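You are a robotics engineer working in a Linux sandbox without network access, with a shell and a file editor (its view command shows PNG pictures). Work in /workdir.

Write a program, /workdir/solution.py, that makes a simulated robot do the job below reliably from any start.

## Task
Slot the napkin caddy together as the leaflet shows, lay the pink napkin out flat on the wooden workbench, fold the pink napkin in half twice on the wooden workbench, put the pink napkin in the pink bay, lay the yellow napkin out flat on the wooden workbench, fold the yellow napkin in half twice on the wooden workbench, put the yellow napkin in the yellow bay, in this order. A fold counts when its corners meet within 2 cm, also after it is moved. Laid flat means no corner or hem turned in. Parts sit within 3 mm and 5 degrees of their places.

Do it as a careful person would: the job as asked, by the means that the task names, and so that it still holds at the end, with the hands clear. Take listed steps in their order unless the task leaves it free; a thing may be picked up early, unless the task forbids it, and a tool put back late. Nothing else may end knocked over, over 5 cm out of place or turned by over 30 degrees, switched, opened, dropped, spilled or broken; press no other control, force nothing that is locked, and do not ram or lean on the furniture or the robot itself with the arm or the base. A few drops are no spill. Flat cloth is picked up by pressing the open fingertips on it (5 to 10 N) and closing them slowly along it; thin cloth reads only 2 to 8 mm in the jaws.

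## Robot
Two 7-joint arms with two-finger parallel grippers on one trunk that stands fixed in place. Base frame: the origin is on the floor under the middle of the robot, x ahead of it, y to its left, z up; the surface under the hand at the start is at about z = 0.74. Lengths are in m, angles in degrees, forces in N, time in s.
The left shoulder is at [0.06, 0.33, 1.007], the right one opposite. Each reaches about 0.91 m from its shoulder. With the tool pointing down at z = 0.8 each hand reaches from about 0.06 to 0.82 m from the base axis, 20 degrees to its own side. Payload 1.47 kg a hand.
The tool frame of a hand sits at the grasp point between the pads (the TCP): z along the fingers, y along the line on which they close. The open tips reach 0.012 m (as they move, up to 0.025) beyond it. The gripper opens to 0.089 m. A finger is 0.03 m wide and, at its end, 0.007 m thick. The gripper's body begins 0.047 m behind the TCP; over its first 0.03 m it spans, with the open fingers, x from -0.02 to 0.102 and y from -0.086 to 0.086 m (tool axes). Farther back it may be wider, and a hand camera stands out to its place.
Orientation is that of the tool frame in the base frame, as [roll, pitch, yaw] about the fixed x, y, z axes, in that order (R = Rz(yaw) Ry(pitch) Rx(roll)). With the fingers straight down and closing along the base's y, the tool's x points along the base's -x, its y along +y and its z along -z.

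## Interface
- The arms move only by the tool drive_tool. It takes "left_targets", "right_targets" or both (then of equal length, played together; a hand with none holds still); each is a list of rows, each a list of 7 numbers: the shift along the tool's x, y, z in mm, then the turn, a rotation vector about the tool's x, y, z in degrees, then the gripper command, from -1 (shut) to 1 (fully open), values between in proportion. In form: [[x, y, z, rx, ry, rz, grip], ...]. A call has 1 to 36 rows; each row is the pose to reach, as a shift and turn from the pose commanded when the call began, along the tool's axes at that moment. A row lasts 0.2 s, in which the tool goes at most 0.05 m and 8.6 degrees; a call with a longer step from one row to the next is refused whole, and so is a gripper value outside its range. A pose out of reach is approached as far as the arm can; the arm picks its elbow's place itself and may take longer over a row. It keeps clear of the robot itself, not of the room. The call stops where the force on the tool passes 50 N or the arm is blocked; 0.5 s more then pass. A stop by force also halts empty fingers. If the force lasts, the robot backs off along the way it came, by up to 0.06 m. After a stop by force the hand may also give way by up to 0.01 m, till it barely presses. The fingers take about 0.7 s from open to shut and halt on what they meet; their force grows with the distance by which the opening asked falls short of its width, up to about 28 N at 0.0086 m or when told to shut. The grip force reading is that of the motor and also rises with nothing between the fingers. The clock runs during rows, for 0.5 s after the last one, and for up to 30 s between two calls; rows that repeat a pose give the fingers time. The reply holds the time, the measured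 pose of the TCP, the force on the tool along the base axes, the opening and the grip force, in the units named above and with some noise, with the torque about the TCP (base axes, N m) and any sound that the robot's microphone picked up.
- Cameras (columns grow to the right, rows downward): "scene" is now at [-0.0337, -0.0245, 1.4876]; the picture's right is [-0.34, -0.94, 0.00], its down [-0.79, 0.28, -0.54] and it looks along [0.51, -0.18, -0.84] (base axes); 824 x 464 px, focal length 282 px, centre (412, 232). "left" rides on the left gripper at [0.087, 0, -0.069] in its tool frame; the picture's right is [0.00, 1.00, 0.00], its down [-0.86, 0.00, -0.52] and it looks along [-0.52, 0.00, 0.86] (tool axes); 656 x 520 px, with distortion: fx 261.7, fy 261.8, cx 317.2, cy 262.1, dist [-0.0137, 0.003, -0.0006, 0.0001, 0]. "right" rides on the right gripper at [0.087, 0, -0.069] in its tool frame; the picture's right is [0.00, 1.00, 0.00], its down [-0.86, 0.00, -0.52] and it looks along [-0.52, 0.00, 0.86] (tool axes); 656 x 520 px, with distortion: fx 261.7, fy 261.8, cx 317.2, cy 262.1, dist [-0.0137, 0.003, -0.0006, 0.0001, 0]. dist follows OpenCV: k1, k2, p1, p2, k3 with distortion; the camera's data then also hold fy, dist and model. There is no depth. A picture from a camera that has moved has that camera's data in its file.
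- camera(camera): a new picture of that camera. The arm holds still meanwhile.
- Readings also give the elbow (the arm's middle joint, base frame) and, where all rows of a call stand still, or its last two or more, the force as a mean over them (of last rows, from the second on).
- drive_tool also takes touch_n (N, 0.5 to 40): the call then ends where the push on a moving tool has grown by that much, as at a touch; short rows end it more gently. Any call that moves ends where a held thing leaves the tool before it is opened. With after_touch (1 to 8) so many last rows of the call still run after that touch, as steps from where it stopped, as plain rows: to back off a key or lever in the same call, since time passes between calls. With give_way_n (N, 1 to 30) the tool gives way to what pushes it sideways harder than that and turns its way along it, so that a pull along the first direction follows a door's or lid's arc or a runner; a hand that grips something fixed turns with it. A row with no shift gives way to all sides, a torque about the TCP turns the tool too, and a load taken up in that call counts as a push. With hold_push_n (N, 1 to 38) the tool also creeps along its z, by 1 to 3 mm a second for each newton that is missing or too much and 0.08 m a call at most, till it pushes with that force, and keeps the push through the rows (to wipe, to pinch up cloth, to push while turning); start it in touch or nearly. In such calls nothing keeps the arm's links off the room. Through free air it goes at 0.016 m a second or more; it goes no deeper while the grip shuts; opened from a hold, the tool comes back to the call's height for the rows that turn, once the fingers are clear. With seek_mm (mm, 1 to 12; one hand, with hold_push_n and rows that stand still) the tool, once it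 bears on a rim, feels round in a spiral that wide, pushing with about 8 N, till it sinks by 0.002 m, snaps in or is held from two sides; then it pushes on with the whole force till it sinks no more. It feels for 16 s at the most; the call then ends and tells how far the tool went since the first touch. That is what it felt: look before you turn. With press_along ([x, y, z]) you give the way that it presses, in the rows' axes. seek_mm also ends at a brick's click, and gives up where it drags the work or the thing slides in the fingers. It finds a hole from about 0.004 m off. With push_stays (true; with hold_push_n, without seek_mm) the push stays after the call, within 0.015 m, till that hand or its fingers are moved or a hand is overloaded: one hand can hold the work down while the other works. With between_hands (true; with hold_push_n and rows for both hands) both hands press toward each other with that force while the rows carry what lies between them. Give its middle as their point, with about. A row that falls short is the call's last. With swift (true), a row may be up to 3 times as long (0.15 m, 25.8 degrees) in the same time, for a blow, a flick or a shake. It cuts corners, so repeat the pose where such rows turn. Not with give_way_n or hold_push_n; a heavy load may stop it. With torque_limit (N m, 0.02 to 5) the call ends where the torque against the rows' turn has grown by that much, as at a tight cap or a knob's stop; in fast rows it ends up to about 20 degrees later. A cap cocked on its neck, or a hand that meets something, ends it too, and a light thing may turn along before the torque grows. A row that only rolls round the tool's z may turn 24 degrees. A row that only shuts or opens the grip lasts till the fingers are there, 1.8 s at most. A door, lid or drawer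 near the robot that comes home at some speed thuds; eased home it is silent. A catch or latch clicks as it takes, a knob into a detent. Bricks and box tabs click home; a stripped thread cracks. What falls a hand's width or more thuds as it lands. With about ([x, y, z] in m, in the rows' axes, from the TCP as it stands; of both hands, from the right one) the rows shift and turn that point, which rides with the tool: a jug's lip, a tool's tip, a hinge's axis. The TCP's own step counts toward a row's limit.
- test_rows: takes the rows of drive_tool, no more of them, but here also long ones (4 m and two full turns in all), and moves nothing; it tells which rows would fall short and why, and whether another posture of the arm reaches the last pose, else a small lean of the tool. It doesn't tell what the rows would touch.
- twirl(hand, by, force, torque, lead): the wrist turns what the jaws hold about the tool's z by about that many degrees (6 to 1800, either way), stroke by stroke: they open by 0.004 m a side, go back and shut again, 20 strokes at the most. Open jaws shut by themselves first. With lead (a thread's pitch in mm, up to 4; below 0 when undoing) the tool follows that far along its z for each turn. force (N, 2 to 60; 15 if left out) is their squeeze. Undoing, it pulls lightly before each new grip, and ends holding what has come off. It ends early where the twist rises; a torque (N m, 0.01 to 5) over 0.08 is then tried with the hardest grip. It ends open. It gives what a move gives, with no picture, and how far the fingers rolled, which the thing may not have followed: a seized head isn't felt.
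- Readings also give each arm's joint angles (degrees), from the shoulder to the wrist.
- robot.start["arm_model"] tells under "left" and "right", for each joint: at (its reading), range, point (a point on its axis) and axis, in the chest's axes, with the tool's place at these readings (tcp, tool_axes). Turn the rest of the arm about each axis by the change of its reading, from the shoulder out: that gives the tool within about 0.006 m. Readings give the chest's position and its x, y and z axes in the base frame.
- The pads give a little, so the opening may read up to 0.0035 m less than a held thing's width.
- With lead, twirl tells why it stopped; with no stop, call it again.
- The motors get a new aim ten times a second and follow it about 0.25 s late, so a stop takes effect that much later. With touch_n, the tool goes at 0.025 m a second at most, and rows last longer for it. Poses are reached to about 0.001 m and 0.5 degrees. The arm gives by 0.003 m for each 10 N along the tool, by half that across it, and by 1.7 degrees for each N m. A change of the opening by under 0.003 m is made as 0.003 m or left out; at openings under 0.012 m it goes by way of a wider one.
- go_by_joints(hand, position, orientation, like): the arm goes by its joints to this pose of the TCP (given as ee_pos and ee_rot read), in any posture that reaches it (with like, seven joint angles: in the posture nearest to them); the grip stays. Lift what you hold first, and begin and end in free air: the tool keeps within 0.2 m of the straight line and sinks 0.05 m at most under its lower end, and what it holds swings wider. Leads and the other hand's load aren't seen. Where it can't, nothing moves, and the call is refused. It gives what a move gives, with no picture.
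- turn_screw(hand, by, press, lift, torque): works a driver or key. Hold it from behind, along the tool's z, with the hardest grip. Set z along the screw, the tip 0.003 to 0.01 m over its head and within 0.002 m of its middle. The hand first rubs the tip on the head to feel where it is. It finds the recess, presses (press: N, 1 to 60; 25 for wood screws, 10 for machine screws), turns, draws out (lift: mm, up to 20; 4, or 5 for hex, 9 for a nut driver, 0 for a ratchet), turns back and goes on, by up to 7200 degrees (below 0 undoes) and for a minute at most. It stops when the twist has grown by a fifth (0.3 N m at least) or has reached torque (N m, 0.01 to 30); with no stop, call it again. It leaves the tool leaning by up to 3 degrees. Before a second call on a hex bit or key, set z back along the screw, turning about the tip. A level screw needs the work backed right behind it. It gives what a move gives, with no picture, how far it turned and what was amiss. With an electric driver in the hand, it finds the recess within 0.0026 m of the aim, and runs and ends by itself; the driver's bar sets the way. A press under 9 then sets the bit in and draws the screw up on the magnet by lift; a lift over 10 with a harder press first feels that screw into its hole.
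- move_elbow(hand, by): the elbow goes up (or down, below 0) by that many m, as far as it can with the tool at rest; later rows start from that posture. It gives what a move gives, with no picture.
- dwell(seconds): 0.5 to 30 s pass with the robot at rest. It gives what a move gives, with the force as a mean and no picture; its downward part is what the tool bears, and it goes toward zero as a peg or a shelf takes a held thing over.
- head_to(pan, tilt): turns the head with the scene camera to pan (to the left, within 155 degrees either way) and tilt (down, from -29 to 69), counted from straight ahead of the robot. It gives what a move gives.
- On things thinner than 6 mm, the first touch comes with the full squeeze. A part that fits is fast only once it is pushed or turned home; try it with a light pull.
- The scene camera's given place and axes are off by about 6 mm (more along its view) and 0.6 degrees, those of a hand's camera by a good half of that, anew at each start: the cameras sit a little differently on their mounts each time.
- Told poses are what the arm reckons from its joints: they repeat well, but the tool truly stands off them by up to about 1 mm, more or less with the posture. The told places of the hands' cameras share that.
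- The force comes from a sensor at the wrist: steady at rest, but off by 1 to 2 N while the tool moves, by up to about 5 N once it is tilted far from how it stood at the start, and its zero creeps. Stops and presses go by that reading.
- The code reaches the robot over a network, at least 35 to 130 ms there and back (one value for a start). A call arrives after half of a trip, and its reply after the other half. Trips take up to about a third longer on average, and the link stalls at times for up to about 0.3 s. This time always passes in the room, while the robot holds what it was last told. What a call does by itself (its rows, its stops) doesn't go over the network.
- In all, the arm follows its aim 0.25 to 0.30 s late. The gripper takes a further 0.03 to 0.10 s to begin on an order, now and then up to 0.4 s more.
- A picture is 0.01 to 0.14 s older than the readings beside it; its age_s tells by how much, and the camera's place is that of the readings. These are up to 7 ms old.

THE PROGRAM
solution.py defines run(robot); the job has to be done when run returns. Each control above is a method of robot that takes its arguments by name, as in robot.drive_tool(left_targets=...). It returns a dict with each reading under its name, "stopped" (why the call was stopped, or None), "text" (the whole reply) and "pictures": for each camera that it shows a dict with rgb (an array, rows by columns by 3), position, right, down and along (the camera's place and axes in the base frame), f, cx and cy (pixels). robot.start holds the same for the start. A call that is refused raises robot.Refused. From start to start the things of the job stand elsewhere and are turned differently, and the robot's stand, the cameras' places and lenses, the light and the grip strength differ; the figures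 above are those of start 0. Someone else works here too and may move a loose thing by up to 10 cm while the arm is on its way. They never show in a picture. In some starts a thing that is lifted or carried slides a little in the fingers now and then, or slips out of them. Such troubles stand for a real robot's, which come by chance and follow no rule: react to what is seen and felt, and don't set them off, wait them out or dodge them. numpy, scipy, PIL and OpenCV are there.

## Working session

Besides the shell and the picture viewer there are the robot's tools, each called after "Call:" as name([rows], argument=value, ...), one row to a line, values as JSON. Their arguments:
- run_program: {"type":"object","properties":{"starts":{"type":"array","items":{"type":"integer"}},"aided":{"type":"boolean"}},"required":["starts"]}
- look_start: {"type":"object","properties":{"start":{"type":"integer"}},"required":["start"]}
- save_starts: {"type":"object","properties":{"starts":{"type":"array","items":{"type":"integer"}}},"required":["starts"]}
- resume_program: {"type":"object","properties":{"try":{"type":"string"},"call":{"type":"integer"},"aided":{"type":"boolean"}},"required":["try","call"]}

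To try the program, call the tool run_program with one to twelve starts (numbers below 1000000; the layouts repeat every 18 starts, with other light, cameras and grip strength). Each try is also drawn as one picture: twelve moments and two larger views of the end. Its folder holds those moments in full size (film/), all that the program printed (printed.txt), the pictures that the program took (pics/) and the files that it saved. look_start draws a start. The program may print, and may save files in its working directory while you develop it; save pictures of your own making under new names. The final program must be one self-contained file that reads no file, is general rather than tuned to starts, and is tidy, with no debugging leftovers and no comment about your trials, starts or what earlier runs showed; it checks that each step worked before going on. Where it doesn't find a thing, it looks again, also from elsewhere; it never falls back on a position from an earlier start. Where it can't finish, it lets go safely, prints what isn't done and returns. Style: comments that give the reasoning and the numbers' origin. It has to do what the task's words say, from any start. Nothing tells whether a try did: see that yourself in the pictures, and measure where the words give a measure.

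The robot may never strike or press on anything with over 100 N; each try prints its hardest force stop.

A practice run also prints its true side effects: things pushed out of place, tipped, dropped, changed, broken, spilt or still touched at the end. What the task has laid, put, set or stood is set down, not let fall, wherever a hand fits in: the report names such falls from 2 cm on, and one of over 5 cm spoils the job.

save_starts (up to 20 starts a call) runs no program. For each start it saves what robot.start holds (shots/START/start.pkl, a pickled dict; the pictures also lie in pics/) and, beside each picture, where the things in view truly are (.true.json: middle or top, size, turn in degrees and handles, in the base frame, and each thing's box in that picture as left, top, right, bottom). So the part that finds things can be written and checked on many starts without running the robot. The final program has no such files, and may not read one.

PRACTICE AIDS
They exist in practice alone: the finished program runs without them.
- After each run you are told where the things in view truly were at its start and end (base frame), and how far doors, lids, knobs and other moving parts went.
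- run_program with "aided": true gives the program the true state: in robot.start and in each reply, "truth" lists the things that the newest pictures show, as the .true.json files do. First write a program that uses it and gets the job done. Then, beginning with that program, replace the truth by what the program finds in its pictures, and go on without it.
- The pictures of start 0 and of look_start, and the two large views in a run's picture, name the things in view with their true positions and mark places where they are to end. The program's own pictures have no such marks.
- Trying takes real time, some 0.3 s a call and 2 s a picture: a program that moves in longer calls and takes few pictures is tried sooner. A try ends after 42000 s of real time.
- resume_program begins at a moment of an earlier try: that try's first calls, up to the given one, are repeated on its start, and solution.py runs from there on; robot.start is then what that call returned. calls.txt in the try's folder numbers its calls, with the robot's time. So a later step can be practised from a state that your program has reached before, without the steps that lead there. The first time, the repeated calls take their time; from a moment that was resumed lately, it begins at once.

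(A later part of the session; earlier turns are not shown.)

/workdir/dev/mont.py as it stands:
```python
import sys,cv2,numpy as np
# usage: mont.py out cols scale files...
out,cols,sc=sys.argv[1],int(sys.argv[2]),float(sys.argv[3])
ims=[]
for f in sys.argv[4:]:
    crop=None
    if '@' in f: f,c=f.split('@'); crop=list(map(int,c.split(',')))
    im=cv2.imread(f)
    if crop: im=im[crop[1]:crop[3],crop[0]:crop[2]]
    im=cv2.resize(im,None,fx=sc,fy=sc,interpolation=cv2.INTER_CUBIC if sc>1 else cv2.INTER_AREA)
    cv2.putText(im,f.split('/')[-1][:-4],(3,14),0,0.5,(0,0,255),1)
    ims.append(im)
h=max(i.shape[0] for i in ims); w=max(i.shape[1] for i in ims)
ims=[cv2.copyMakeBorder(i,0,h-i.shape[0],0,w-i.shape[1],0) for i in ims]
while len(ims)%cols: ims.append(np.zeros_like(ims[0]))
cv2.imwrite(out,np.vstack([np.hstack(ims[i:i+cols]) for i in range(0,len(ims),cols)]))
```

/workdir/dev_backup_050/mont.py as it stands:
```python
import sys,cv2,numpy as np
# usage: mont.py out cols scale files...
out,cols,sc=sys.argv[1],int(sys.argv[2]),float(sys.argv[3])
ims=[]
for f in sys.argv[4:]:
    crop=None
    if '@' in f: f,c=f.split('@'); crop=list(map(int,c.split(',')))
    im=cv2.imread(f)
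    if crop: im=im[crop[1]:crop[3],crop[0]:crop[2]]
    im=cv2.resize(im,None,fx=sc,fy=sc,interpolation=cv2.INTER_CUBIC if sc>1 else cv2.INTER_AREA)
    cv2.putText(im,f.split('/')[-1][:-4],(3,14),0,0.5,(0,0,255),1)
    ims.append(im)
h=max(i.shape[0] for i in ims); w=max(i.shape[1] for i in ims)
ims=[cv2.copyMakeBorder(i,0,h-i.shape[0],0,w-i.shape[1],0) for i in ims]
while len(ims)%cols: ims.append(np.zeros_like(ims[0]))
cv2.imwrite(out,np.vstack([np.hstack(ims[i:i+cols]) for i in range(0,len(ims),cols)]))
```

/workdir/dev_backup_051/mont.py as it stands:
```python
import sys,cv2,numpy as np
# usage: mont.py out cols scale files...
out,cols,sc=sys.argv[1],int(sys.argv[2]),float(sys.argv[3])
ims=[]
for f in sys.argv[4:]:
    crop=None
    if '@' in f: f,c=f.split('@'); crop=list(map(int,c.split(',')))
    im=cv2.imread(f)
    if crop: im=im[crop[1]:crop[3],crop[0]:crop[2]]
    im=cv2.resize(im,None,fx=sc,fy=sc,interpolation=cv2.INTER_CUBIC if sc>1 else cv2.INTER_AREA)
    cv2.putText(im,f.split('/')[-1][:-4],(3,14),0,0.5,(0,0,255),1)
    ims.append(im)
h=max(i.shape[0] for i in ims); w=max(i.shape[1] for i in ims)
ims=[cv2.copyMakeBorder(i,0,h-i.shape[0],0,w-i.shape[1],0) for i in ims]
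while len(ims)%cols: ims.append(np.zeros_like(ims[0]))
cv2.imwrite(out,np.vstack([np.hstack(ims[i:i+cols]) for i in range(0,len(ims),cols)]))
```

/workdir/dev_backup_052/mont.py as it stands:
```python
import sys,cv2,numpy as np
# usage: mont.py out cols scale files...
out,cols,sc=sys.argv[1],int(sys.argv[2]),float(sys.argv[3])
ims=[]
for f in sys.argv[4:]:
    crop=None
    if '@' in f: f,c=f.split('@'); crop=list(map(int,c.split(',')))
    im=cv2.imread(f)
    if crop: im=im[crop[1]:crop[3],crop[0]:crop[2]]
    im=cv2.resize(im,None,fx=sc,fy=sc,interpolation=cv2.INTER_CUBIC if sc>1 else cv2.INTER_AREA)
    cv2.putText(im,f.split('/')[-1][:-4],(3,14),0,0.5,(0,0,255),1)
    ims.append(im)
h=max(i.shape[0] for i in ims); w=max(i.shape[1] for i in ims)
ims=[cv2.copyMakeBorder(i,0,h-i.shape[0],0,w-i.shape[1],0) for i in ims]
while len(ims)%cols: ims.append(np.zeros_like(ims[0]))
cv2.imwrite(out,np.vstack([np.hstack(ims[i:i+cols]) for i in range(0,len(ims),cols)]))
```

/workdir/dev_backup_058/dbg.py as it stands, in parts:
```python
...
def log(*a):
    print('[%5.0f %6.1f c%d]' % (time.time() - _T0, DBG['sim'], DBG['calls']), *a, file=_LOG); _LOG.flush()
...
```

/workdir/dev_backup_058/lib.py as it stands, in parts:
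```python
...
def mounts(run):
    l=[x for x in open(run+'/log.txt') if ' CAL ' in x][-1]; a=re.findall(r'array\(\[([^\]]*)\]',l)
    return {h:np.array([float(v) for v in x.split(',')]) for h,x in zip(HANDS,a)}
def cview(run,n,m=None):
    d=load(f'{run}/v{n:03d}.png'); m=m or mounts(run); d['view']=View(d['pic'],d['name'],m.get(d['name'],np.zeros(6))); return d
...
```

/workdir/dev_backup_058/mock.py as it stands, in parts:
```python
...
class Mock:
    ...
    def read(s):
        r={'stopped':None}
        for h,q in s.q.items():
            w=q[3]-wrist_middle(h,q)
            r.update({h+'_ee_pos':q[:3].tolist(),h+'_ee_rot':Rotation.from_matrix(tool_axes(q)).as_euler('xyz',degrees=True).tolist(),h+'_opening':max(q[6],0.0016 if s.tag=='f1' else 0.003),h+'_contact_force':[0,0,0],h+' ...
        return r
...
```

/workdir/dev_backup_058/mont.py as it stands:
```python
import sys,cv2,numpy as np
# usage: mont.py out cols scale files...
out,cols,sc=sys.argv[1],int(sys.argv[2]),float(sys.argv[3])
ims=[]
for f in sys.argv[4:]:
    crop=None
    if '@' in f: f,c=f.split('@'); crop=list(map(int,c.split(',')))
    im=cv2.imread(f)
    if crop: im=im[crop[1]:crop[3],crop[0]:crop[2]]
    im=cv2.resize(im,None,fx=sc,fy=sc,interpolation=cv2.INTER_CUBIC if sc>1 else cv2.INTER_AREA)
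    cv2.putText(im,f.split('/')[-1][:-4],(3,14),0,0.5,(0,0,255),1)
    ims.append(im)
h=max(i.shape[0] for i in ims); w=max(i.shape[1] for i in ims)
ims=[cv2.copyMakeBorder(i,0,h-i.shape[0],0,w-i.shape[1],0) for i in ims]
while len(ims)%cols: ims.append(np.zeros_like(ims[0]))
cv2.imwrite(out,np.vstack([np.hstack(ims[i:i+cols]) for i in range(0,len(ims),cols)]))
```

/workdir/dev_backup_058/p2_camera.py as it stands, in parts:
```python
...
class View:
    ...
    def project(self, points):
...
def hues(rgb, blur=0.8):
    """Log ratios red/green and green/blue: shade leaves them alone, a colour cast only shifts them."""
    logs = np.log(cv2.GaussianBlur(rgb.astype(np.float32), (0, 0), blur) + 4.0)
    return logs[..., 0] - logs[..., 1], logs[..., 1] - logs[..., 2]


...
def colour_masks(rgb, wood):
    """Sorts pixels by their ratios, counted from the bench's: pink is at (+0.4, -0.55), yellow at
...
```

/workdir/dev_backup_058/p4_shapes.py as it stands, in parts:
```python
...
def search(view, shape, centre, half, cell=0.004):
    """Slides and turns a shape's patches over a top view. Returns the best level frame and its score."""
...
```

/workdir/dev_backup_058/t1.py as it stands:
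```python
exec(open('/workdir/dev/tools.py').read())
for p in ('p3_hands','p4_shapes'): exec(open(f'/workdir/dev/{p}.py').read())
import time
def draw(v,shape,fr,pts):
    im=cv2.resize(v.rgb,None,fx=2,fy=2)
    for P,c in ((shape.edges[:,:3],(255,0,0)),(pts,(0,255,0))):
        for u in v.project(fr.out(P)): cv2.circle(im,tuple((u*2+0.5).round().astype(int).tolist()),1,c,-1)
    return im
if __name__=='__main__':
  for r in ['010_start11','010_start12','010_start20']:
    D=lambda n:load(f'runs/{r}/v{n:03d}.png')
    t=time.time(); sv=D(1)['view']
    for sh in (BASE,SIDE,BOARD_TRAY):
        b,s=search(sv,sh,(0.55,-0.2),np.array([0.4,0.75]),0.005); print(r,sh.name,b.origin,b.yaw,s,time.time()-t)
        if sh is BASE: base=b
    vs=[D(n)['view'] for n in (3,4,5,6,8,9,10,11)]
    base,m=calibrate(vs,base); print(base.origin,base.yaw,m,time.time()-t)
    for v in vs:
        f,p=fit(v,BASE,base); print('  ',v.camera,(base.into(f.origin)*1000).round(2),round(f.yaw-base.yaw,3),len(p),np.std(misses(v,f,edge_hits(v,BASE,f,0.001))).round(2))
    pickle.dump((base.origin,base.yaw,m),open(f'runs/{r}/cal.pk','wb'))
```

Call:
run_program(starts=[0,1,2,3,4,5,6,7,8,9], aided=true)

```text
start 0: the program ran to its end; ended at 280 s after 171 calls; force stops 0; side effects: none; picture: runs/059_start0/film.png
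truly, at the start (base frame, m): caddy side middle [0.473, -0.596, 0.762], turned -88.0 degrees; caddy side middle [0.471, -0.546, 0.762], turned 92.0 degrees; caddy end board middle [0.615, -0.133, 0.776], turned -97.0 degrees; caddy end board middle [0.674, -0.14, 0.776], turned -97.0 degrees; caddy divider middle [0.734, -0.148, 0.796], turned -97.0 degrees; pink napkin middle [0.435, 0.223, 0.755], its own corners [[0.406, 0.239, 0.749], [0.371, 0.152, 0.75], [0.509, 0.192, 0.741], [0.485, 0.332, 0.719]], 32% lying open; wooden workbench top [0.648, -0.46, 0.74], turned -90.0 degrees; pink bay top [0.389, -0.39, 0.748], turned -90.0 degrees; yellow napkin middle [0.672, 0.172, 0.76], its own corners [[0.677, 0.279, 0.743], [0.652, 0.215, 0.741], [0.625, 0.058, 0.741], [0.714, 0.198, 0.767]], 20% lying open; yellow bay top [0.556, -0.39, 0.748], turned -90.0 degrees; napkin caddy middle [0.473, -0.39, 0.756], turned -90.0 degrees; board tray middle [0.674, -0.14, 0.751], turned -97.0 degrees; narrow tray middle [0.472, -0.571, 0.747], turned -88.0 degrees
truly, at the end (base frame, m): caddy side middle [0.474, -0.477, 0.764], turned -90.0 degrees; caddy side middle [0.473, -0.303, 0.764], turned 90.0 degrees; caddy end board middle [0.64, -0.389, 0.778], turned -90.0 degrees; caddy end board middle [0.457, -0.388, 0.81], turned -92.0 degrees; caddy divider middle [0.755, -0.182, 0.76], turned -99.0 degrees; pink napkin middle [0.435, 0.223, 0.755], its own corners [[0.406, 0.239, 0.749], [0.371, 0.152, 0.75], [0.509, 0.192, 0.741], [0.485, 0.332, 0.719]], 32% lying open; wooden workbench top [0.648, -0.46, 0.74], turned -90.0 degrees; pink bay top [0.39, -0.39, 0.748], turned -90.0 degrees; yellow napkin middle [0.672, 0.172, 0.76], its own corners [[0.677, 0.279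, 0.743], [0.652, 0.215, 0.741], [0.625, 0.058, 0.741], [0.714, 0.198, 0.767]], 20% lying open; yellow bay top [0.557, -0.39, 0.748], turned -90.0 degrees; narrow tray middle [0.472, -0.571, 0.747], turned -88.0 degrees; napkin caddy middle [0.473, -0.39, 0.756], turned -90.0 degrees

start 1: the program ran to its end; ended at 323 s after 199 calls; force stops 0; side effects: none; picture: runs/059_start1/film.png
truly, at the start (base frame, m): caddy side middle [0.487, -0.492, 0.762], turned -94.0 degrees; caddy side middle [0.49, -0.442, 0.762], turned 86.0 degrees; caddy end board middle [0.581, -0.057, 0.776], turned -91.0 degrees; caddy end board middle [0.641, -0.058, 0.776], turned -91.0 degrees; caddy divider middle [0.701, -0.06, 0.796], turned -91.0 degrees; pink napkin middle [0.404, 0.218, 0.755], its own corners [[0.386, 0.216, 0.741], [0.377, 0.146, 0.746], [0.484, 0.205, 0.741], [0.42, 0.342, 0.741]], 36% lying open; wooden workbench top [0.648, -0.36, 0.74], turned -90.0 degrees; pink bay top [0.389, -0.29, 0.748], turned -90.0 degrees; yellow napkin middle [0.616, 0.237, 0.751], its own corners [[0.705, 0.324, 0.758], [0.649, 0.292, 0.741], [0.525, 0.172, 0.741], [0.525, 0.289, 0.741]], 35% lying open; yellow bay top [0.556, -0.29, 0.748], turned -90.0 degrees; napkin caddy middle [0.473, -0.29, 0.756], turned -90.0 degrees; board tray middle [0.641, -0.058, 0.751], turned -91.0 degrees; narrow tray middle [0.488, -0.467, 0.747], turned -94.0 degrees
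truly, at the end (base frame, m): caddy side middle [0.474, -0.378, 0.764], turned -90.0 degrees; caddy side middle [0.473, -0.204, 0.764], turned 90.0 degrees; caddy end board middle [0.307, -0.292, 0.778], turned -90.0 degrees; caddy end board middle [0.57, -0.114, 0.775], turned -105.0 degrees; caddy divider middle [0.474, -0.256, 0.773], turned -82.0 degrees; pink napkin middle [0.404, 0.218, 0.755], its own corners [[0.386, 0.216, 0.741], [0.377, 0.146, 0.746], [0.484, 0.205, 0.741], [0.42, 0.342, 0.741]], 36% lying open; wooden workbench top [0.648, -0.36, 0.74], turned -90.0 degrees; pink bay top [0.39, -0.291, 0.748], turned -90.0 degrees; yellow napkin middle [0.616, 0.237, 0.751], its own corners [[0.705, 0.324, 0.758], [0.649, 0.292, 0.741], [0.525, 0.172, 0.741], [0.525, 0.289, 0.741]], 35% lying open; yellow bay top [0.557, -0.29, 0.748], turned -90.0 degrees; narrow tray middle [0.488, -0.467, 0.747], turned -94.0 degrees; napkin caddy middle [0.473, -0.29, 0.756], turned -90.0 degrees

start 2: the program ran to its end; ended at 334 s after 207 calls; force stops 0; side effects: none; picture: runs/059_start2/film.png
truly, at the start (base frame, m): caddy side middle [0.497, -0.35, 0.762], turned -92.0 degrees; caddy side middle [0.498, -0.3, 0.762], turned 88.0 degrees; caddy end board middle [0.596, 0.091, 0.776], turned -96.0 degrees; caddy end board middle [0.655, 0.085, 0.776], turned -96.0 degrees; caddy divider middle [0.715, 0.079, 0.796], turned -96.0 degrees; pink napkin middle [0.417, 0.412, 0.76], its own corners [[0.404, 0.396, 0.748], [0.34, 0.342, 0.742], [0.463, 0.373, 0.741], [0.469, 0.506, 0.741]], 25% lying open; wooden workbench top [0.648, -0.21, 0.74], turned -90.0 degrees; pink bay top [0.389, -0.14, 0.748], turned -90.0 degrees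; yellow napkin middle [0.631, 0.355, 0.757], its own corners [[0.664, 0.46, 0.754], [0.644, 0.394, 0.741], [0.56, 0.293, 0.741], [0.672, 0.395, 0.759]], 21% lying open; yellow bay top [0.556, -0.14, 0.748], turned -90.0 degrees; napkin caddy middle [0.473, -0.14, 0.756], turned -90.0 degrees; narrow tray middle [0.498, -0.325, 0.747], turned -92.0 degrees
truly, at the end (base frame, m): caddy side middle [0.473, -0.228, 0.764], turned -90.0 degrees; caddy side middle [0.473, -0.053, 0.764], turned 90.0 degrees; caddy end board middle [0.62, 0.08, 0.766], turned -96.0 degrees; caddy end board middle [0.535, 0.013, 0.772], turned -104.0 degrees; caddy divider middle [0.414, -0.048, 0.784], turned -92.0 degrees; pink napkin middle [0.417, 0.412, 0.76], its own corners [[0.404, 0.396, 0.748], [0.34, 0.342, 0.742], [0.463, 0.373, 0.741], [0.469, 0.506, 0.741]], 25% lying open; wooden workbench top [0.648, -0.21, 0.74], turned -90.0 degrees; pink bay top [0.389, -0.141, 0.748], turned -90.0 degrees; yellow napkin middle [0.631, 0.355, 0.757], its own corners [[0.664, 0.46, 0.754], [0.644, 0.394, 0.741], [0.56, 0.293, 0.741], [0.672, 0.395, 0.759]], 21% lying open; yellow bay top [0.556, -0.141, 0.748], turned -90.0 degrees; narrow tray middle [0.498, -0.326, 0.747], turned -92.0 degrees

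start 3: the program ran to its end; ended at 264 s after 163 calls; force stops 0; side effects: none; picture: runs/059_start3/film.png
truly, at the start (base frame, m): caddy side middle [0.553, -0.348, 0.762], turned -88.0 degrees; caddy side middle [0.551, -0.298, 0.762], turned 92.0 degrees; caddy end board middle [0.615, 0.111, 0.776], turned -90.0 degrees; caddy end board middle [0.675, 0.111, 0.776], turned -90.0 degrees; caddy divider middle [0.735, 0.111, 0.796], turned -90.0 degrees; pink napkin middle [0.47, 0.436, 0.76], its own corners [[0.451, 0.489, 0.741], [0.429, 0.393, 0.74], [0.532, 0.409, 0.741], [0.48, 0.537, 0.741]], 24% lying open; wooden workbench top [0.698, -0.21, 0.74], turned -90.0 degrees; pink bay top [0.439, -0.14, 0.748], turned -90.0 degrees; yellow napkin middle [0.668, 0.355, 0.759], its own corners [[0.716, 0.447, 0.756], [0.672, 0.395, 0.741], [0.582, 0.295, 0.741], [0.718, 0.369, 0.773]], 21% lying open; yellow bay top [0.606, -0.14, 0.748], turned -90.0 degrees; napkin caddy middle [0.523, -0.14, 0.756], turned -90.0 degrees; board tray middle [0.675, 0.111, 0.751], turned -90.0 degrees
truly, at the end (base frame, m): caddy side middle [0.524, -0.226, 0.764], turned -90.0 degrees; caddy side middle [0.524, -0.053, 0.764], turned 90.0 degrees; caddy end board middle [0.546, 0.065, 0.744], turned -90.0 degrees; caddy end board middle [0.696, 0.117, 0.766], turned -88.0 degrees; caddy divider middle [0.687, 0.108, 0.774], turned -92.0 degrees; pink napkin middle [0.47, 0.436, 0.76], its own corners [[0.451, 0.489, 0.741], [0.429, 0.393, 0.74], [0.532, 0.409, 0.741], [0.48, 0.537, 0.741]], 24% lying open; wooden workbench top [0.698, -0.21, 0.74], turned -90.0 degrees; pink bay top [0.44, -0.14, 0.748], turned -90.0 degrees; yellow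 napkin middle [0.668, 0.355, 0.759], its own corners [[0.716, 0.447, 0.756], [0.672, 0.395, 0.741], [0.582, 0.295, 0.741], [0.718, 0.369, 0.773]], 21% lying open; yellow bay top [0.607, -0.14, 0.748], turned -90.0 degrees; narrow tray middle [0.552, -0.324, 0.747], turned -88.0 degrees

start 4: the program ran to its end; ended at 261 s after 162 calls; force stops 0; side effects: none; picture: runs/059_start4/film.png
truly, at the start (base frame, m): caddy side middle [0.495, -0.489, 0.762], turned -97.0 degrees; caddy side middle [0.502, -0.439, 0.762], turned 83.0 degrees; caddy end board middle [0.591, -0.038, 0.776], turned -85.0 degrees; caddy end board middle [0.651, -0.032, 0.776], turned -85.0 degrees; caddy divider middle [0.71, -0.027, 0.796], turned -85.0 degrees; pink napkin middle [0.421, 0.315, 0.758], its own corners [[0.392, 0.321, 0.741], [0.388, 0.233, 0.744], [0.475, 0.303, 0.741], [0.46, 0.403, 0.741]], 28% lying open; wooden workbench top [0.648, -0.36, 0.74], turned -90.0 degrees; pink bay top [0.454, -0.252, 0.748], turned -92.0 degrees; yellow napkin middle [0.653, 0.235, 0.754], its own corners [[0.739, 0.311, 0.742], [0.675, 0.286, 0.74], [0.562, 0.127, 0.743], [0.654, 0.273, 0.741]], 31% lying open; yellow bay top [0.621, -0.258, 0.748], turned -92.0 degrees; napkin caddy middle [0.538, -0.255, 0.756], turned -92.0 degrees; narrow tray middle [0.498, -0.464, 0.747], turned -97.0 degrees; board tray middle [0.651, -0.032, 0.751], turned -85.0 degrees
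truly, at the end (base frame, m): caddy side middle [0.536, -0.342, 0.764], turned -92.0 degrees; caddy side middle [0.542, -0.168, 0.764], turned 88.0 degrees; caddy end board middle [0.468, -0.13, 0.795], turned -112.0 degrees; caddy end board middle [0.557, -0.127, 0.779], turned -89.0 degrees; caddy divider middle [0.474, -0.241, 0.774], turned -90.0 degrees; pink napkin middle [0.421, 0.315, 0.758], its own corners [[0.392, 0.321, 0.741], [0.388, 0.233, 0.744], [0.475, 0.303, 0.741], [0.46, 0.403, 0.741]], 28% lying open; wooden workbench top [0.648, -0.36, 0.74], turned -90.0 degrees; pink bay top [0.455, -0.252, 0.748], turned -92.0 degrees; yellow napkin middle [0.653, 0.235, 0.754], its own corners [[0.739, 0.311, 0.742], [0.675, 0.286, 0.74], [0.562, 0.127, 0.743], [0.654, 0.273, 0.741]], 31% lying open; yellow bay top [0.622, -0.258, 0.748], turned -92.0 degrees; narrow tray middle [0.498, -0.464, 0.747], turned -97.0 degrees

start 5: the program ran to its end; ended at 262 s after 162 calls; force stops 0; side effects: none; picture: runs/059_start5/film.png
truly, at the start (base frame, m): caddy side middle [0.486, -0.5, 0.762], turned -88.0 degrees; caddy side middle [0.485, -0.45, 0.762], turned 92.0 degrees; caddy end board middle [0.557, -0.025, 0.776], turned -93.0 degrees; caddy end board middle [0.617, -0.027, 0.776], turned -93.0 degrees; caddy divider middle [0.677, -0.03, 0.796], turned -93.0 degrees; pink napkin middle [0.395, 0.307, 0.758], its own corners [[0.366, 0.32, 0.741], [0.319, 0.258, 0.742], [0.416, 0.245, 0.741], [0.452, 0.415, 0.741]], 30% lying open; wooden workbench top [0.648, -0.36, 0.74], turned -90.0 degrees; pink bay top [0.389, -0.29, 0.748], turned -90.0 degrees; yellow napkin middle [0.672, 0.199, 0.758], its own corners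 [[0.726, 0.293, 0.757], [0.684, 0.239, 0.74], [0.576, 0.145, 0.741], [0.718, 0.195, 0.762]], 23% lying open; yellow bay top [0.556, -0.29, 0.748], turned -90.0 degrees; napkin caddy middle [0.473, -0.29, 0.756], turned -90.0 degrees; board tray middle [0.617, -0.027, 0.751], turned -93.0 degrees; narrow tray middle [0.486, -0.475, 0.747], turned -88.0 degrees
truly, at the end (base frame, m): caddy side middle [0.474, -0.377, 0.764], turned -90.0 degrees; caddy side middle [0.474, -0.203, 0.764], turned 90.0 degrees; caddy end board middle [0.388, -0.207, 0.785], turned -89.0 degrees; caddy end board middle [0.504, -0.135, 0.772], turned -98.0 degrees; caddy divider middle [0.43, -0.269, 0.775], turned -84.0 degrees; pink napkin middle [0.395, 0.307, 0.758], its own corners [[0.366, 0.32, 0.741], [0.319, 0.258, 0.742], [0.416, 0.245, 0.741], [0.452, 0.415, 0.741]], 30% lying open; wooden workbench top [0.648, -0.36, 0.74], turned -90.0 degrees; pink bay top [0.39, -0.29, 0.748], turned -90.0 degrees; yellow napkin middle [0.672, 0.199, 0.758], its own corners [[0.726, 0.293, 0.757], [0.684, 0.239, 0.74], [0.576, 0.145, 0.741], [0.718, 0.195, 0.762]], 23% lying open; yellow bay top [0.557, -0.29, 0.748], turned -90.0 degrees; narrow tray middle [0.486, -0.475, 0.747], turned -88.0 degrees; napkin caddy middle [0.474, -0.29, 0.756], turned -90.0 degrees

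start 6: the program ran to its end; ended at 297 s after 178 calls; force stops 0; side effects: none; picture: runs/059_start6/film.png
truly, at the start (base frame, m): caddy side middle [0.48, -0.504, 0.762], turned -81.0 degrees; caddy side middle [0.472, -0.454, 0.762], turned 99.0 degrees; caddy end board middle [0.598, -0.053, 0.776], turned -76.0 degrees; caddy end board middle [0.656, -0.038, 0.776], turned -76.0 degrees; caddy divider middle [0.714, -0.023, 0.796], turned -76.0 degrees; pink napkin middle [0.404, 0.313, 0.758], its own corners [[0.383, 0.335, 0.741], [0.336, 0.262, 0.744], [0.456, 0.229, 0.741], [0.469, 0.423, 0.738]], 35% lying open; wooden workbench top [0.648, -0.36, 0.74], turned -90.0 degrees; pink bay top [0.389, -0.29, 0.748], turned -90.0 degrees; yellow napkin middle [0.631, 0.215, 0.756], its own corners [[0.659, 0.316, 0.742], [0.635, 0.251, 0.741], [0.581, 0.11, 0.741], [0.583, 0.24, 0.744]], 26% lying open; yellow bay top [0.556, -0.29, 0.748], turned -90.0 degrees; napkin caddy middle [0.473, -0.29, 0.756], turned -90.0 degrees; board tray middle [0.656, -0.038, 0.751], turned -76.0 degrees; narrow tray middle [0.476, -0.479, 0.747], turned -81.0 degrees
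truly, at the end (base frame, m): caddy side middle [0.474, -0.377, 0.764], turned -90.0 degrees; caddy side middle [0.474, -0.203, 0.764], turned 90.0 degrees; caddy end board middle [0.307, -0.292, 0.778], turned -90.0 degrees; caddy end board middle [0.558, -0.182, 0.778], turned -84.0 degrees; caddy divider middle [0.395, -0.203, 0.784], turned -87.0 degrees; pink napkin middle [0.404, 0.313, 0.758], its own corners [[0.383, 0.335, 0.741], [0.336, 0.262, 0.744], [0.456, 0.229, 0.741], [0.469, 0.423, 0.738]], 35% lying open; wooden workbench top [0.648, -0.36, 0.74], turned -90.0 degrees; pink bay top [0.39, -0.29, 0.748], turned -90.0 degrees; yellow napkin middle [0.631, 0.215, 0.756], its own corners [[0.659, 0.316, 0.742], [0.635, 0.251, 0.741], [0.581, 0.11, 0.741], [0.583, 0.24, 0.744]], 26% lying open; yellow bay top [0.557, -0.29, 0.748], turned -90.0 degrees; narrow tray middle [0.476, -0.479, 0.747], turned -81.0 degrees; napkin caddy middle [0.474, -0.29, 0.756], turned -90.0 degrees

start 7: the program ran to its end; ended at 271 s after 162 calls; force stops 0; side effects: none; picture: runs/059_start7/film.png
truly, at the start (base frame, m): caddy side middle [0.512, -0.466, 0.762], turned -80.0 degrees; caddy side middle [0.504, -0.417, 0.762], turned 100.0 degrees; caddy end board middle [0.614, 0.0, 0.776], turned -82.0 degrees; caddy end board middle [0.673, 0.009, 0.776], turned -82.0 degrees; caddy divider middle [0.733, 0.018, 0.796], turned -82.0 degrees; pink napkin middle [0.356, 0.361, 0.758], its own corners [[0.328, 0.359, 0.741], [0.326, 0.279, 0.742], [0.413, 0.398, 0.74], [0.335, 0.44, 0.741]], 26% lying open; wooden workbench top [0.648, -0.31, 0.74], turned -90.0 degrees; pink bay top [0.389, -0.24, 0.748], turned -90.0 degrees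; yellow napkin middle [0.626, 0.293, 0.754], its own corners [[0.63, 0.404, 0.741], [0.603, 0.331, 0.741], [0.621, 0.192, 0.741], [0.606, 0.198, 0.757]], 28% lying open; yellow bay top [0.556, -0.24, 0.748], turned -90.0 degrees; napkin caddy middle [0.473, -0.24, 0.756], turned -90.0 degrees
truly, at the end (base frame, m): caddy side middle [0.474, -0.327, 0.764], turned -90.0 degrees; caddy side middle [0.474, -0.153, 0.764], turned 90.0 degrees; caddy end board middle [0.501, -0.047, 0.744], turned -86.0 degrees; caddy end board middle [0.474, -0.228, 0.77], turned -71.0 degrees; caddy divider middle [0.508, -0.078, 0.77], turned -87.0 degrees; pink napkin middle [0.356, 0.361, 0.758], its own corners [[0.328, 0.359, 0.741], [0.326, 0.279, 0.742], [0.413, 0.398, 0.74], [0.335, 0.44, 0.741]], 26% lying open; wooden workbench top [0.648, -0.31, 0.74], turned -90.0 degrees; pink bay top [0.39, -0.24, 0.748], turned -90.0 degrees; yellow napkin middle [0.626, 0.293, 0.754], its own corners [[0.63, 0.404, 0.741], [0.603, 0.331, 0.741], [0.621, 0.192, 0.741], [0.606, 0.198, 0.757]], 28% lying open; yellow bay top [0.557, -0.241, 0.748], turned -90.0 degrees; narrow tray middle [0.508, -0.442, 0.747], turned -80.0 degrees

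start 8: the program ran to its end; ended at 318 s after 199 calls; force stops 0; side effects: none; picture: runs/059_start8/film.png
truly, at the start (base frame, m): caddy side middle [0.443, -0.466, 0.762], turned -78.0 degrees; caddy side middle [0.433, -0.417, 0.762], turned 102.0 degrees; caddy end board middle [0.518, 0.023, 0.776], turned -87.0 degrees; caddy end board middle [0.578, 0.026, 0.776], turned -87.0 degrees; caddy divider middle [0.638, 0.029, 0.796], turned -87.0 degrees; pink napkin middle [0.339, 0.346, 0.754], its own corners [[0.312, 0.355, 0.741], [0.309, 0.287, 0.741], [0.407, 0.301, 0.741], [0.34, 0.477, 0.731]], 35% lying open; wooden workbench top [0.598, -0.31, 0.74], turned -90.0 degrees; pink bay top [0.315, -0.21, 0.748], turned -95.0 degrees; yellow napkin middle [0.577, 0.254, 0.753], its own corners [[0.659, 0.335, 0.749], [0.598, 0.313, 0.741], [0.474, 0.14, 0.742], [0.606, 0.238, 0.751]], 26% lying open; yellow bay top [0.481, -0.224, 0.748], turned -95.0 degrees; napkin caddy middle [0.398, -0.217, 0.756], turned -95.0 degrees; board tray middle [0.578, 0.026, 0.751], turned -87.0 degrees; narrow tray middle [0.438, -0.442, 0.747], turned -78.0 degrees
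truly, at the end (base frame, m): caddy side middle [0.392, -0.304, 0.764], turned -94.0 degrees; caddy side middle [0.406, -0.131, 0.764], turned 85.0 degrees; caddy end board middle [0.233, -0.205, 0.778], turned -95.0 degrees; caddy end board middle [0.433, -0.084, 0.771], turned -88.0 degrees; caddy divider middle [0.484, -0.057, 0.811], turned -72.0 degrees; pink napkin middle [0.339, 0.346, 0.754], its own corners [[0.312, 0.355, 0.741], [0.309, 0.287, 0.741], [0.407, 0.301, 0.741], [0.34, 0.477, 0.731]], 35% lying open; wooden workbench top [0.598, -0.31, 0.74], turned -90.0 degrees; pink bay top [0.316, -0.21, 0.748], turned -95.0 degrees; yellow napkin middle [0.577, 0.254, 0.753], its own corners [[0.659, 0.335, 0.749], [0.598, 0.313, 0.741], [0.474, 0.14, 0.742], [0.606, 0.238, 0.751]], 26% lying open; yellow bay top [0.482, -0.224, 0.748], turned -95.0 degrees; narrow tray middle [0.438, -0.443, 0.747], turned -78.0 degrees; napkin caddy middle [0.399, -0.217, 0.756], turned -95.0 degrees

start 9: the program ran to its end; ended at 294 s after 177 calls; force stops 0; side effects: none; picture: runs/059_start9/film.png
truly, at the start (base frame, m): caddy side middle [0.468, -0.451, 0.762], turned -93.0 degrees; caddy side middle [0.471, -0.401, 0.762], turned 87.0 degrees; caddy end board middle [0.564, -0.002, 0.776], turned -86.0 degrees; caddy end board middle [0.623, 0.002, 0.776], turned -86.0 degrees; caddy divider middle [0.683, 0.005, 0.796], turned -86.0 degrees; pink napkin middle [0.346, 0.275, 0.758], its own corners [[0.335, 0.306, 0.741], [0.301, 0.245, 0.743], [0.395, 0.231, 0.741], [0.406, 0.343, 0.741]], 25% lying open; wooden workbench top [0.598, -0.31, 0.74], turned -90.0 degrees; pink bay top [0.471, -0.232, 0.748], turned -88.0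 degrees; yellow napkin middle [0.566, 0.237, 0.751], its own corners [[0.641, 0.334, 0.742], [0.584, 0.298, 0.741], [0.451, 0.143, 0.741], [0.645, 0.198, 0.742]], 34% lying open; yellow bay top [0.637, -0.224, 0.748], turned -88.0 degrees; napkin caddy middle [0.554, -0.228, 0.756], turned -88.0 degrees; board tray middle [0.623, 0.002, 0.751], turned -86.0 degrees; narrow tray middle [0.469, -0.426, 0.747], turned -93.0 degrees; leaflet middle [0.865, -0.081, 0.873], turned -92.0 degrees
truly, at the end (base frame, m): caddy side middle [0.558, -0.315, 0.764], turned -87.0 degrees; caddy side middle [0.551, -0.14, 0.764], turned 93.0 degrees; caddy end board middle [0.491, -0.178, 0.802], turned -86.0 degrees; caddy end board middle [0.523, -0.217, 0.796], turned -88.0 degrees; caddy divider middle [0.655, 0.001, 0.796], turned -87.0 degrees; pink napkin middle [0.346, 0.275, 0.758], its own corners [[0.335, 0.306, 0.741], [0.301, 0.245, 0.743], [0.395, 0.231, 0.741], [0.406, 0.343, 0.741]], 25% lying open; wooden workbench top [0.598, -0.31, 0.74], turned -90.0 degrees; pink bay top [0.471, -0.231, 0.748], turned -87.0 degrees; yellow napkin middle [0.566, 0.237, 0.751], its own corners [[0.641, 0.334, 0.742], [0.584, 0.298, 0.741], [0.451, 0.143, 0.741], [0.645, 0.198, 0.742]], 34% lying open; yellow bay top [0.638, -0.224, 0.748], turned -87.0 degrees; narrow tray middle [0.469, -0.427, 0.747], turned -93.0 degrees
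```

```bash
cd /workdir; grep -h "DROP\|FAILED" runs/059_start*/log.txt | cut -d']' -f2- | cut -c1-210; python3 dev/mont.py dev/v.png 6 0.45 $(for s in 0 1 2 3 4 5 6 7 8 9; do for n in $(grep DROP runs/059_start$s/log.txt | sed -E 's/.* v ([0-9]+) .*/\1/'); do printf "runs/059_start$s/v%03d.png " $n; done; done)
```

```text
 DROP end board right 0 0.93 t 0.78 from [ 0.461 -0.382] v 29 caddy [ 0.472 -0.389] [([0.64, -0.389, 0.778], -90.0, 0), ([0.457, -0.388, 0.81], -92.0, 0)]
 DROP divider right 10 0.93 t 0.02 from [ 0.724 -0.155] v 33 caddy [ 0.472 -0.389] [([0.755, -0.182, 0.76], -99.0, 109)]
 DROP end board right 0 0.875 t 0.20 from [ 0.592 -0.117] v 29 caddy [ 0.473 -0.29 ] [([0.307, -0.292, 0.778], -90.0, 0), ([0.595, -0.119, 0.794], -95.0, 12)]
 DROP divider right 10 0.93 t 0.57 from [ 0.531 -0.225] v 33 caddy [ 0.473 -0.29 ] [([0.474, -0.256, 0.773], -82.0, 92)]
 DROP end board left 0 0.875 t 0.05 from [0.586 0.081] v 35 caddy [ 0.473 -0.141] [([0.62, 0.081, 0.766], -96.0, 90), ([0.655, 0.085, 0.776], -96.0, 0)]
 DROP end board right 20 0.875 t 0.37 from [ 0.562 -0.021] v 40 caddy [ 0.473 -0.141] [([0.62, 0.08, 0.766], -96.0, 90), ([0.535, 0.012, 0.772], -104.0, 93)]
 DROP divider left 20 0.93 t 0.77 from [ 0.476 -0.044] v 44 caddy [ 0.473 -0.141] [([0.414, -0.048, 0.784], -92.0, 90)]
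 DROP end board left 0 0.93 t 0.18 from [0.587 0.076] v 24 caddy [ 0.523 -0.141] [([0.546, 0.065, 0.744], -90.0, 90), ([0.675, 0.111, 0.776], -90.0, 0)]
 DROP end board right 30 0.875 t 0.05 from [0.667 0.097] v 29 caddy [ 0.523 -0.141] [([0.546, 0.065, 0.744], -90.0, 90), ([0.696, 0.117, 0.762], -92.0, 115)]
 DROP divider left 20 0.93 t 0.01 from [0.733 0.107] v 33 caddy [ 0.523 -0.141] [([0.687, 0.108, 0.774], -92.0, 90)]
 DROP end board left 0 0.875 t 0.72 from [ 0.503 -0.149] v 24 caddy [ 0.537 -0.255] [([0.5, -0.132, 0.801], -87.0, 23), ([0.65, -0.032, 0.776], -85.0, 0)]
 DROP end board right 0 0.875 t 0.35 from [ 0.586 -0.129] v 29 caddy [ 0.537 -0.255] [([0.5, -0.132, 0.801], -87.0, 22), ([0.558, -0.127, 0.779], -88.0, 90)]
 DROP divider right 20 0.93 t 0.66 from [ 0.548 -0.216] v 33 caddy [ 0.537 -0.255] [([0.474, -0.241, 0.774], -90.0, 90)]
 DROP end board left 0 0.875 t 0.83 from [ 0.43  -0.195] v 24 caddy [ 0.474 -0.291] [([0.391, -0.202, 0.784], -90.0, 90), ([0.617, -0.027, 0.776], -93.0, 0)]
 DROP end board right 0 0.875 t 0.32 from [ 0.549 -0.131] v 29 caddy [ 0.474 -0.291] [([0.391, -0.202, 0.784], -90.0, 90), ([0.504, -0.145, 0.773], -99.0, 92)]
 DROP divider right 0 0.93 t 0.66 from [ 0.496 -0.243] v 33 caddy [ 0.474 -0.291] [([0.43, -0.269, 0.775], -84.0, 90)]
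 DROP end board right 0 0.875 t 0.53 from [ 0.52  -0.205] v 29 caddy [ 0.472 -0.291] [([0.307, -0.292, 0.778], -90.0, 0), ([0.557, -0.183, 0.778], -84.0, 92)]
 DROP divider left 20 0.93 t 0.82 from [ 0.457 -0.194] v 33 caddy [ 0.472 -0.291] [([0.395, -0.203, 0.784], -87.0, 90)]
 DROP end board left 0 0.875 t 0.36 from [ 0.537 -0.064] v 24 caddy [ 0.472 -0.24 ] [([0.533, -0.042, 0.77], -84.0, 0), ([0.673, 0.009, 0.776], -82.0, 0)]
 DROP end board right 10 0.875 t 0.77 from [ 0.464 -0.228] v 29 caddy [ 0.472 -0.24 ] [([0.533, -0.042, 0.77], -84.0, 0), ([0.467, -0.23, 0.795], -89.0, 12)]
 DROP divider left 30 0.93 t 0.50 from [ 0.566 -0.081] v 33 caddy [ 0.472 -0.24 ] [([0.508, -0.078, 0.77], -87.0, 89)]
 DROP end board right 0 0.875 t 0.41 from [ 0.474 -0.097] v 29 caddy [ 0.399 -0.219] [([0.233, -0.205, 0.778], -95.0, 0), ([0.433, -0.084, 0.771], -88.0, 88)]
 DROP divider left 0 0.93 t 0.41 from [ 0.514 -0.046] v 33 caddy [ 0.399 -0.219] [([0.484, -0.057, 0.811], -72.0, 15)]
 DROP end board left 0 0.875 t 0.87 from [ 0.491 -0.15 ] v 24 caddy [ 0.553 -0.229] [([0.491, -0.178, 0.802], -86.0, 17), ([0.623, 0.002, 0.776], -86.0, 0)]
 DROP end board right 0 0.875 t 0.71 from [ 0.525 -0.208] v 29 caddy [ 0.553 -0.229] [([0.491, -0.178, 0.802], -86.0, 17), ([0.523, -0.217, 0.796], -88.0, 12)]
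 DROP divider right 10 0.93 t 0.10 from [ 0.662 -0.026] v 33 caddy [ 0.553 -0.229] [([0.655, 0.001, 0.796], -87.0, 0)]
```

View /workdir/dev/v.png

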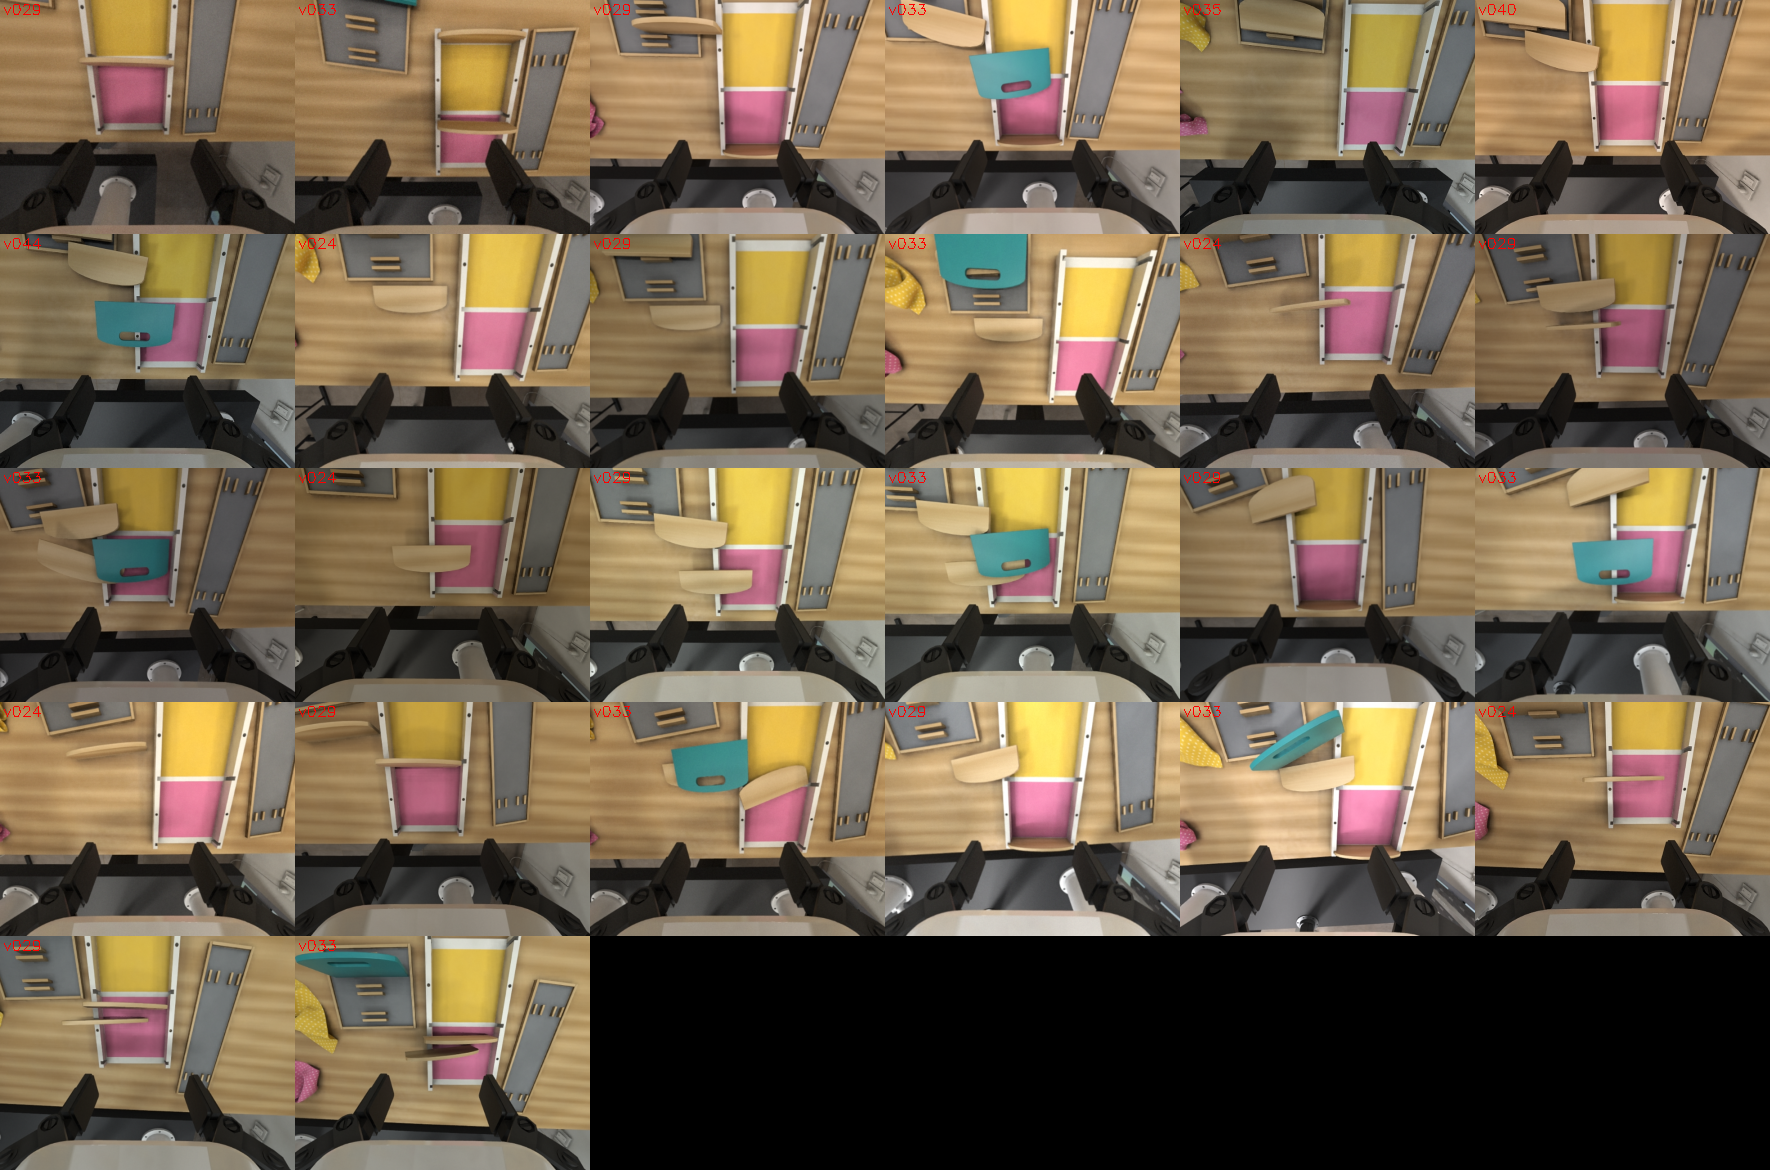

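```bash
cd /workdir; cat dev/lib.py; cat > dev/k2.py <<'E'
exec(open('/workdir/dev/lib.py').read())
import re
from scipy.spatial.transform import Rotation as R
rows=[]
for s in range(10):
    r='/workdir/runs/059_start%d'%s; m=mounts(r)
    for l in open(r+'/log.txt'):
        if 'DROP' not in l: continue
        n=int(re.search(r' v (\d+)',l)[1]); d=cview(r,n,m); v=d['view']
        red,green=hues(v.rgb); red-=v.wood[0]; green-=v.wood[1]; light=v.rgb[...,1]/v.wood[2]
        for t in d['truth']:
            if t['name']=='caddy end board' and t['tilt']>60:
                u=v.project(np.array(t['centre'])).round().astype(int)
                if 5<u[1]<430: print(s,n,t['tilt'],'%.3f %.3f %.2f'%tuple(np.median(a[u[1]-3:u[1]+4,u[0]-6:u[0]+7]) for a in (red,green,light)),np.round(v.wood,2),end='  ')
        w=colour_masks(v.rgb,v.wood)['wood']; print('bench',np.percentile(red[w],[5,95]).round(3),np.percentile(green[w],[5,95]).round(3),np.percentile(light[w],[5,95]).round(2))
E
python3 dev/k2.py
```

```text
__name__='x'; exec(open('/workdir/dev/t1.py').read()); log=lambda *a:None; state=peek=log
import os
for p in ('p5_assembly','p6_outline','p7_flatten','p8_fold'):
    if os.path.exists(f'/workdir/dev/{p}.py'): exec(open(f'/workdir/dev/{p}.py').read())
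class W: pass
def mounts(run):
    l=[x for x in open(run+'/log.txt') if ' CAL ' in x][-1]; a=re.findall(r'array\(\[([^\]]*)\]',l)
    return {h:np.array([float(v) for v in x.split(',')]) for h,x in zip(HANDS,a)}
def cview(run,n,m=None):
    d=load(f'{run}/v{n:03d}.png'); m=m or mounts(run); d['view']=View(d['pic'],d['name'],m.get(d['name'],np.zeros(6))); return d
LEFT=[.308,.408,.558,.558,.408,.408,.408,.458,.458,.458,.458,.408,.258,.508,.458,.408,.458,.458]
X0=[.25,.25,.25,.3,.25,.25,.25,.25,.2,.2,.2,.2,.2,.25,.3,.25,.2,.2]
bench [-0.037  0.035] [-0.084  0.064] [0.72 1.17]
bench [-0.043  0.037] [-0.095  0.069] [0.6  1.23]
bench [-0.05   0.035] [-0.097  0.053] [0.55 1.19]
1 33 92 -0.023 -0.025 1.16 [  0.21   0.33 159.  ]  bench [-0.04   0.029] [-0.077  0.055] [0.69 1.18]
2 35 90 -0.009 0.019 0.95 [  0.14   0.31 117.  ]  bench [-0.056  0.039] [-0.094  0.058] [0.59 1.17]
2 40 90 -0.006 0.007 1.02 [  0.23   0.37 139.  ]  2 40 93 -0.023 -0.027 1.14 [  0.23   0.37 139.  ]  bench [-0.046  0.04 ] [-0.083  0.06 ] [0.61 1.19]
2 44 93 -0.022 -0.026 1.16 [  0.14   0.31 111.  ]  bench [-0.046  0.037] [-0.079  0.06 ] [0.64 1.22]
3 24 90 -0.011 -0.021 1.13 [  0.19   0.35 138.  ]  bench [-0.05   0.038] [-0.134  0.063] [0.53 1.21]
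3 29 90 -0.016 -0.026 1.16 [  0.17   0.35 113.  ]  3 29 115 -0.036 -0.001 0.98 [  0.17   0.35 113.  ]  bench [-0.057  0.04 ] [-0.12   0.058] [0.65 1.28]
3 33 90 -0.015 -0.023 1.09 [  0.19   0.36 151.  ]  3 33 90 -1.045 -0.340 0.98 [  0.19   0.36 151.  ]  bench [-0.067  0.037] [-0.145  0.06 ] [0.47 1.19]
bench [-0.047  0.035] [-0.076  0.048] [0.57 1.2 ]
4 29 90 -0.035 -0.026 1.20 [  0.21   0.33 103.  ]  bench [-0.047  0.037] [-0.072  0.05 ] [0.61 1.2 ]
4 33 85 -0.036 -0.037 1.15 [ 0.2   0.33 99.  ]  4 33 90 -0.034 -0.024 1.21 [ 0.2   0.33 99.  ]  bench [-0.052  0.038] [-0.081  0.051] [0.64 1.23]
5 24 90 -0.013 -0.023 1.14 [  0.2    0.41 102.  ]  bench [-0.05   0.044] [-0.091  0.078] [0.64 1.21]
5 29 90 -0.015 -0.023 1.01 [  0.15   0.36 155.  ]  5 29 92 -0.025 -0.039 1.20 [  0.15   0.36 155.  ]  bench [-0.047  0.037] [-0.089  0.064] [0.61 1.2 ]
5 33 90 -0.852 -0.346 0.91 [  0.15   0.36 160.  ]  5 33 92 -0.024 -0.034 1.16 [  0.15   0.36 160.  ]  bench [-0.045  0.033] [-0.081  0.061] [0.7  1.18]
6 29 92 -0.031 -0.042 1.15 [  0.17   0.32 123.  ]  bench [-0.038  0.033] [-0.067  0.061] [0.63 1.17]
6 33 92 -0.028 -0.046 1.22 [  0.16   0.31 148.  ]  bench [-0.046  0.034] [-0.087  0.057] [0.61 1.19]
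bench [-0.054  0.041] [-0.093  0.054] [0.59 1.2 ]
bench [-0.039  0.038] [-0.068  0.053] [0.71 1.21]
7 33 90 -0.960 -0.351 1.03 [  0.21   0.37 131.  ]  7 33 90 -0.033 -0.039 1.34 [  0.21   0.37 131.  ]  bench [-0.061  0.042] [-0.106  0.056] [0.59 1.27]
8 29 88 -0.025 -0.037 1.27 [  0.17   0.31 164.  ]  bench [-0.044  0.035] [-0.076  0.051] [0.64 1.24]
8 33 88 -0.037 -0.037 1.23 [  0.18   0.29 168.  ]  bench [-0.061  0.043] [-0.082  0.063] [0.5  1.24]
bench [-0.042  0.041] [-0.102  0.062] [0.48 1.21]
bench [-0.044  0.034] [-0.106  0.055] [0.53 1.17]
bench [-0.049  0.037] [-0.119  0.057] [0.37 1.2 ]
```

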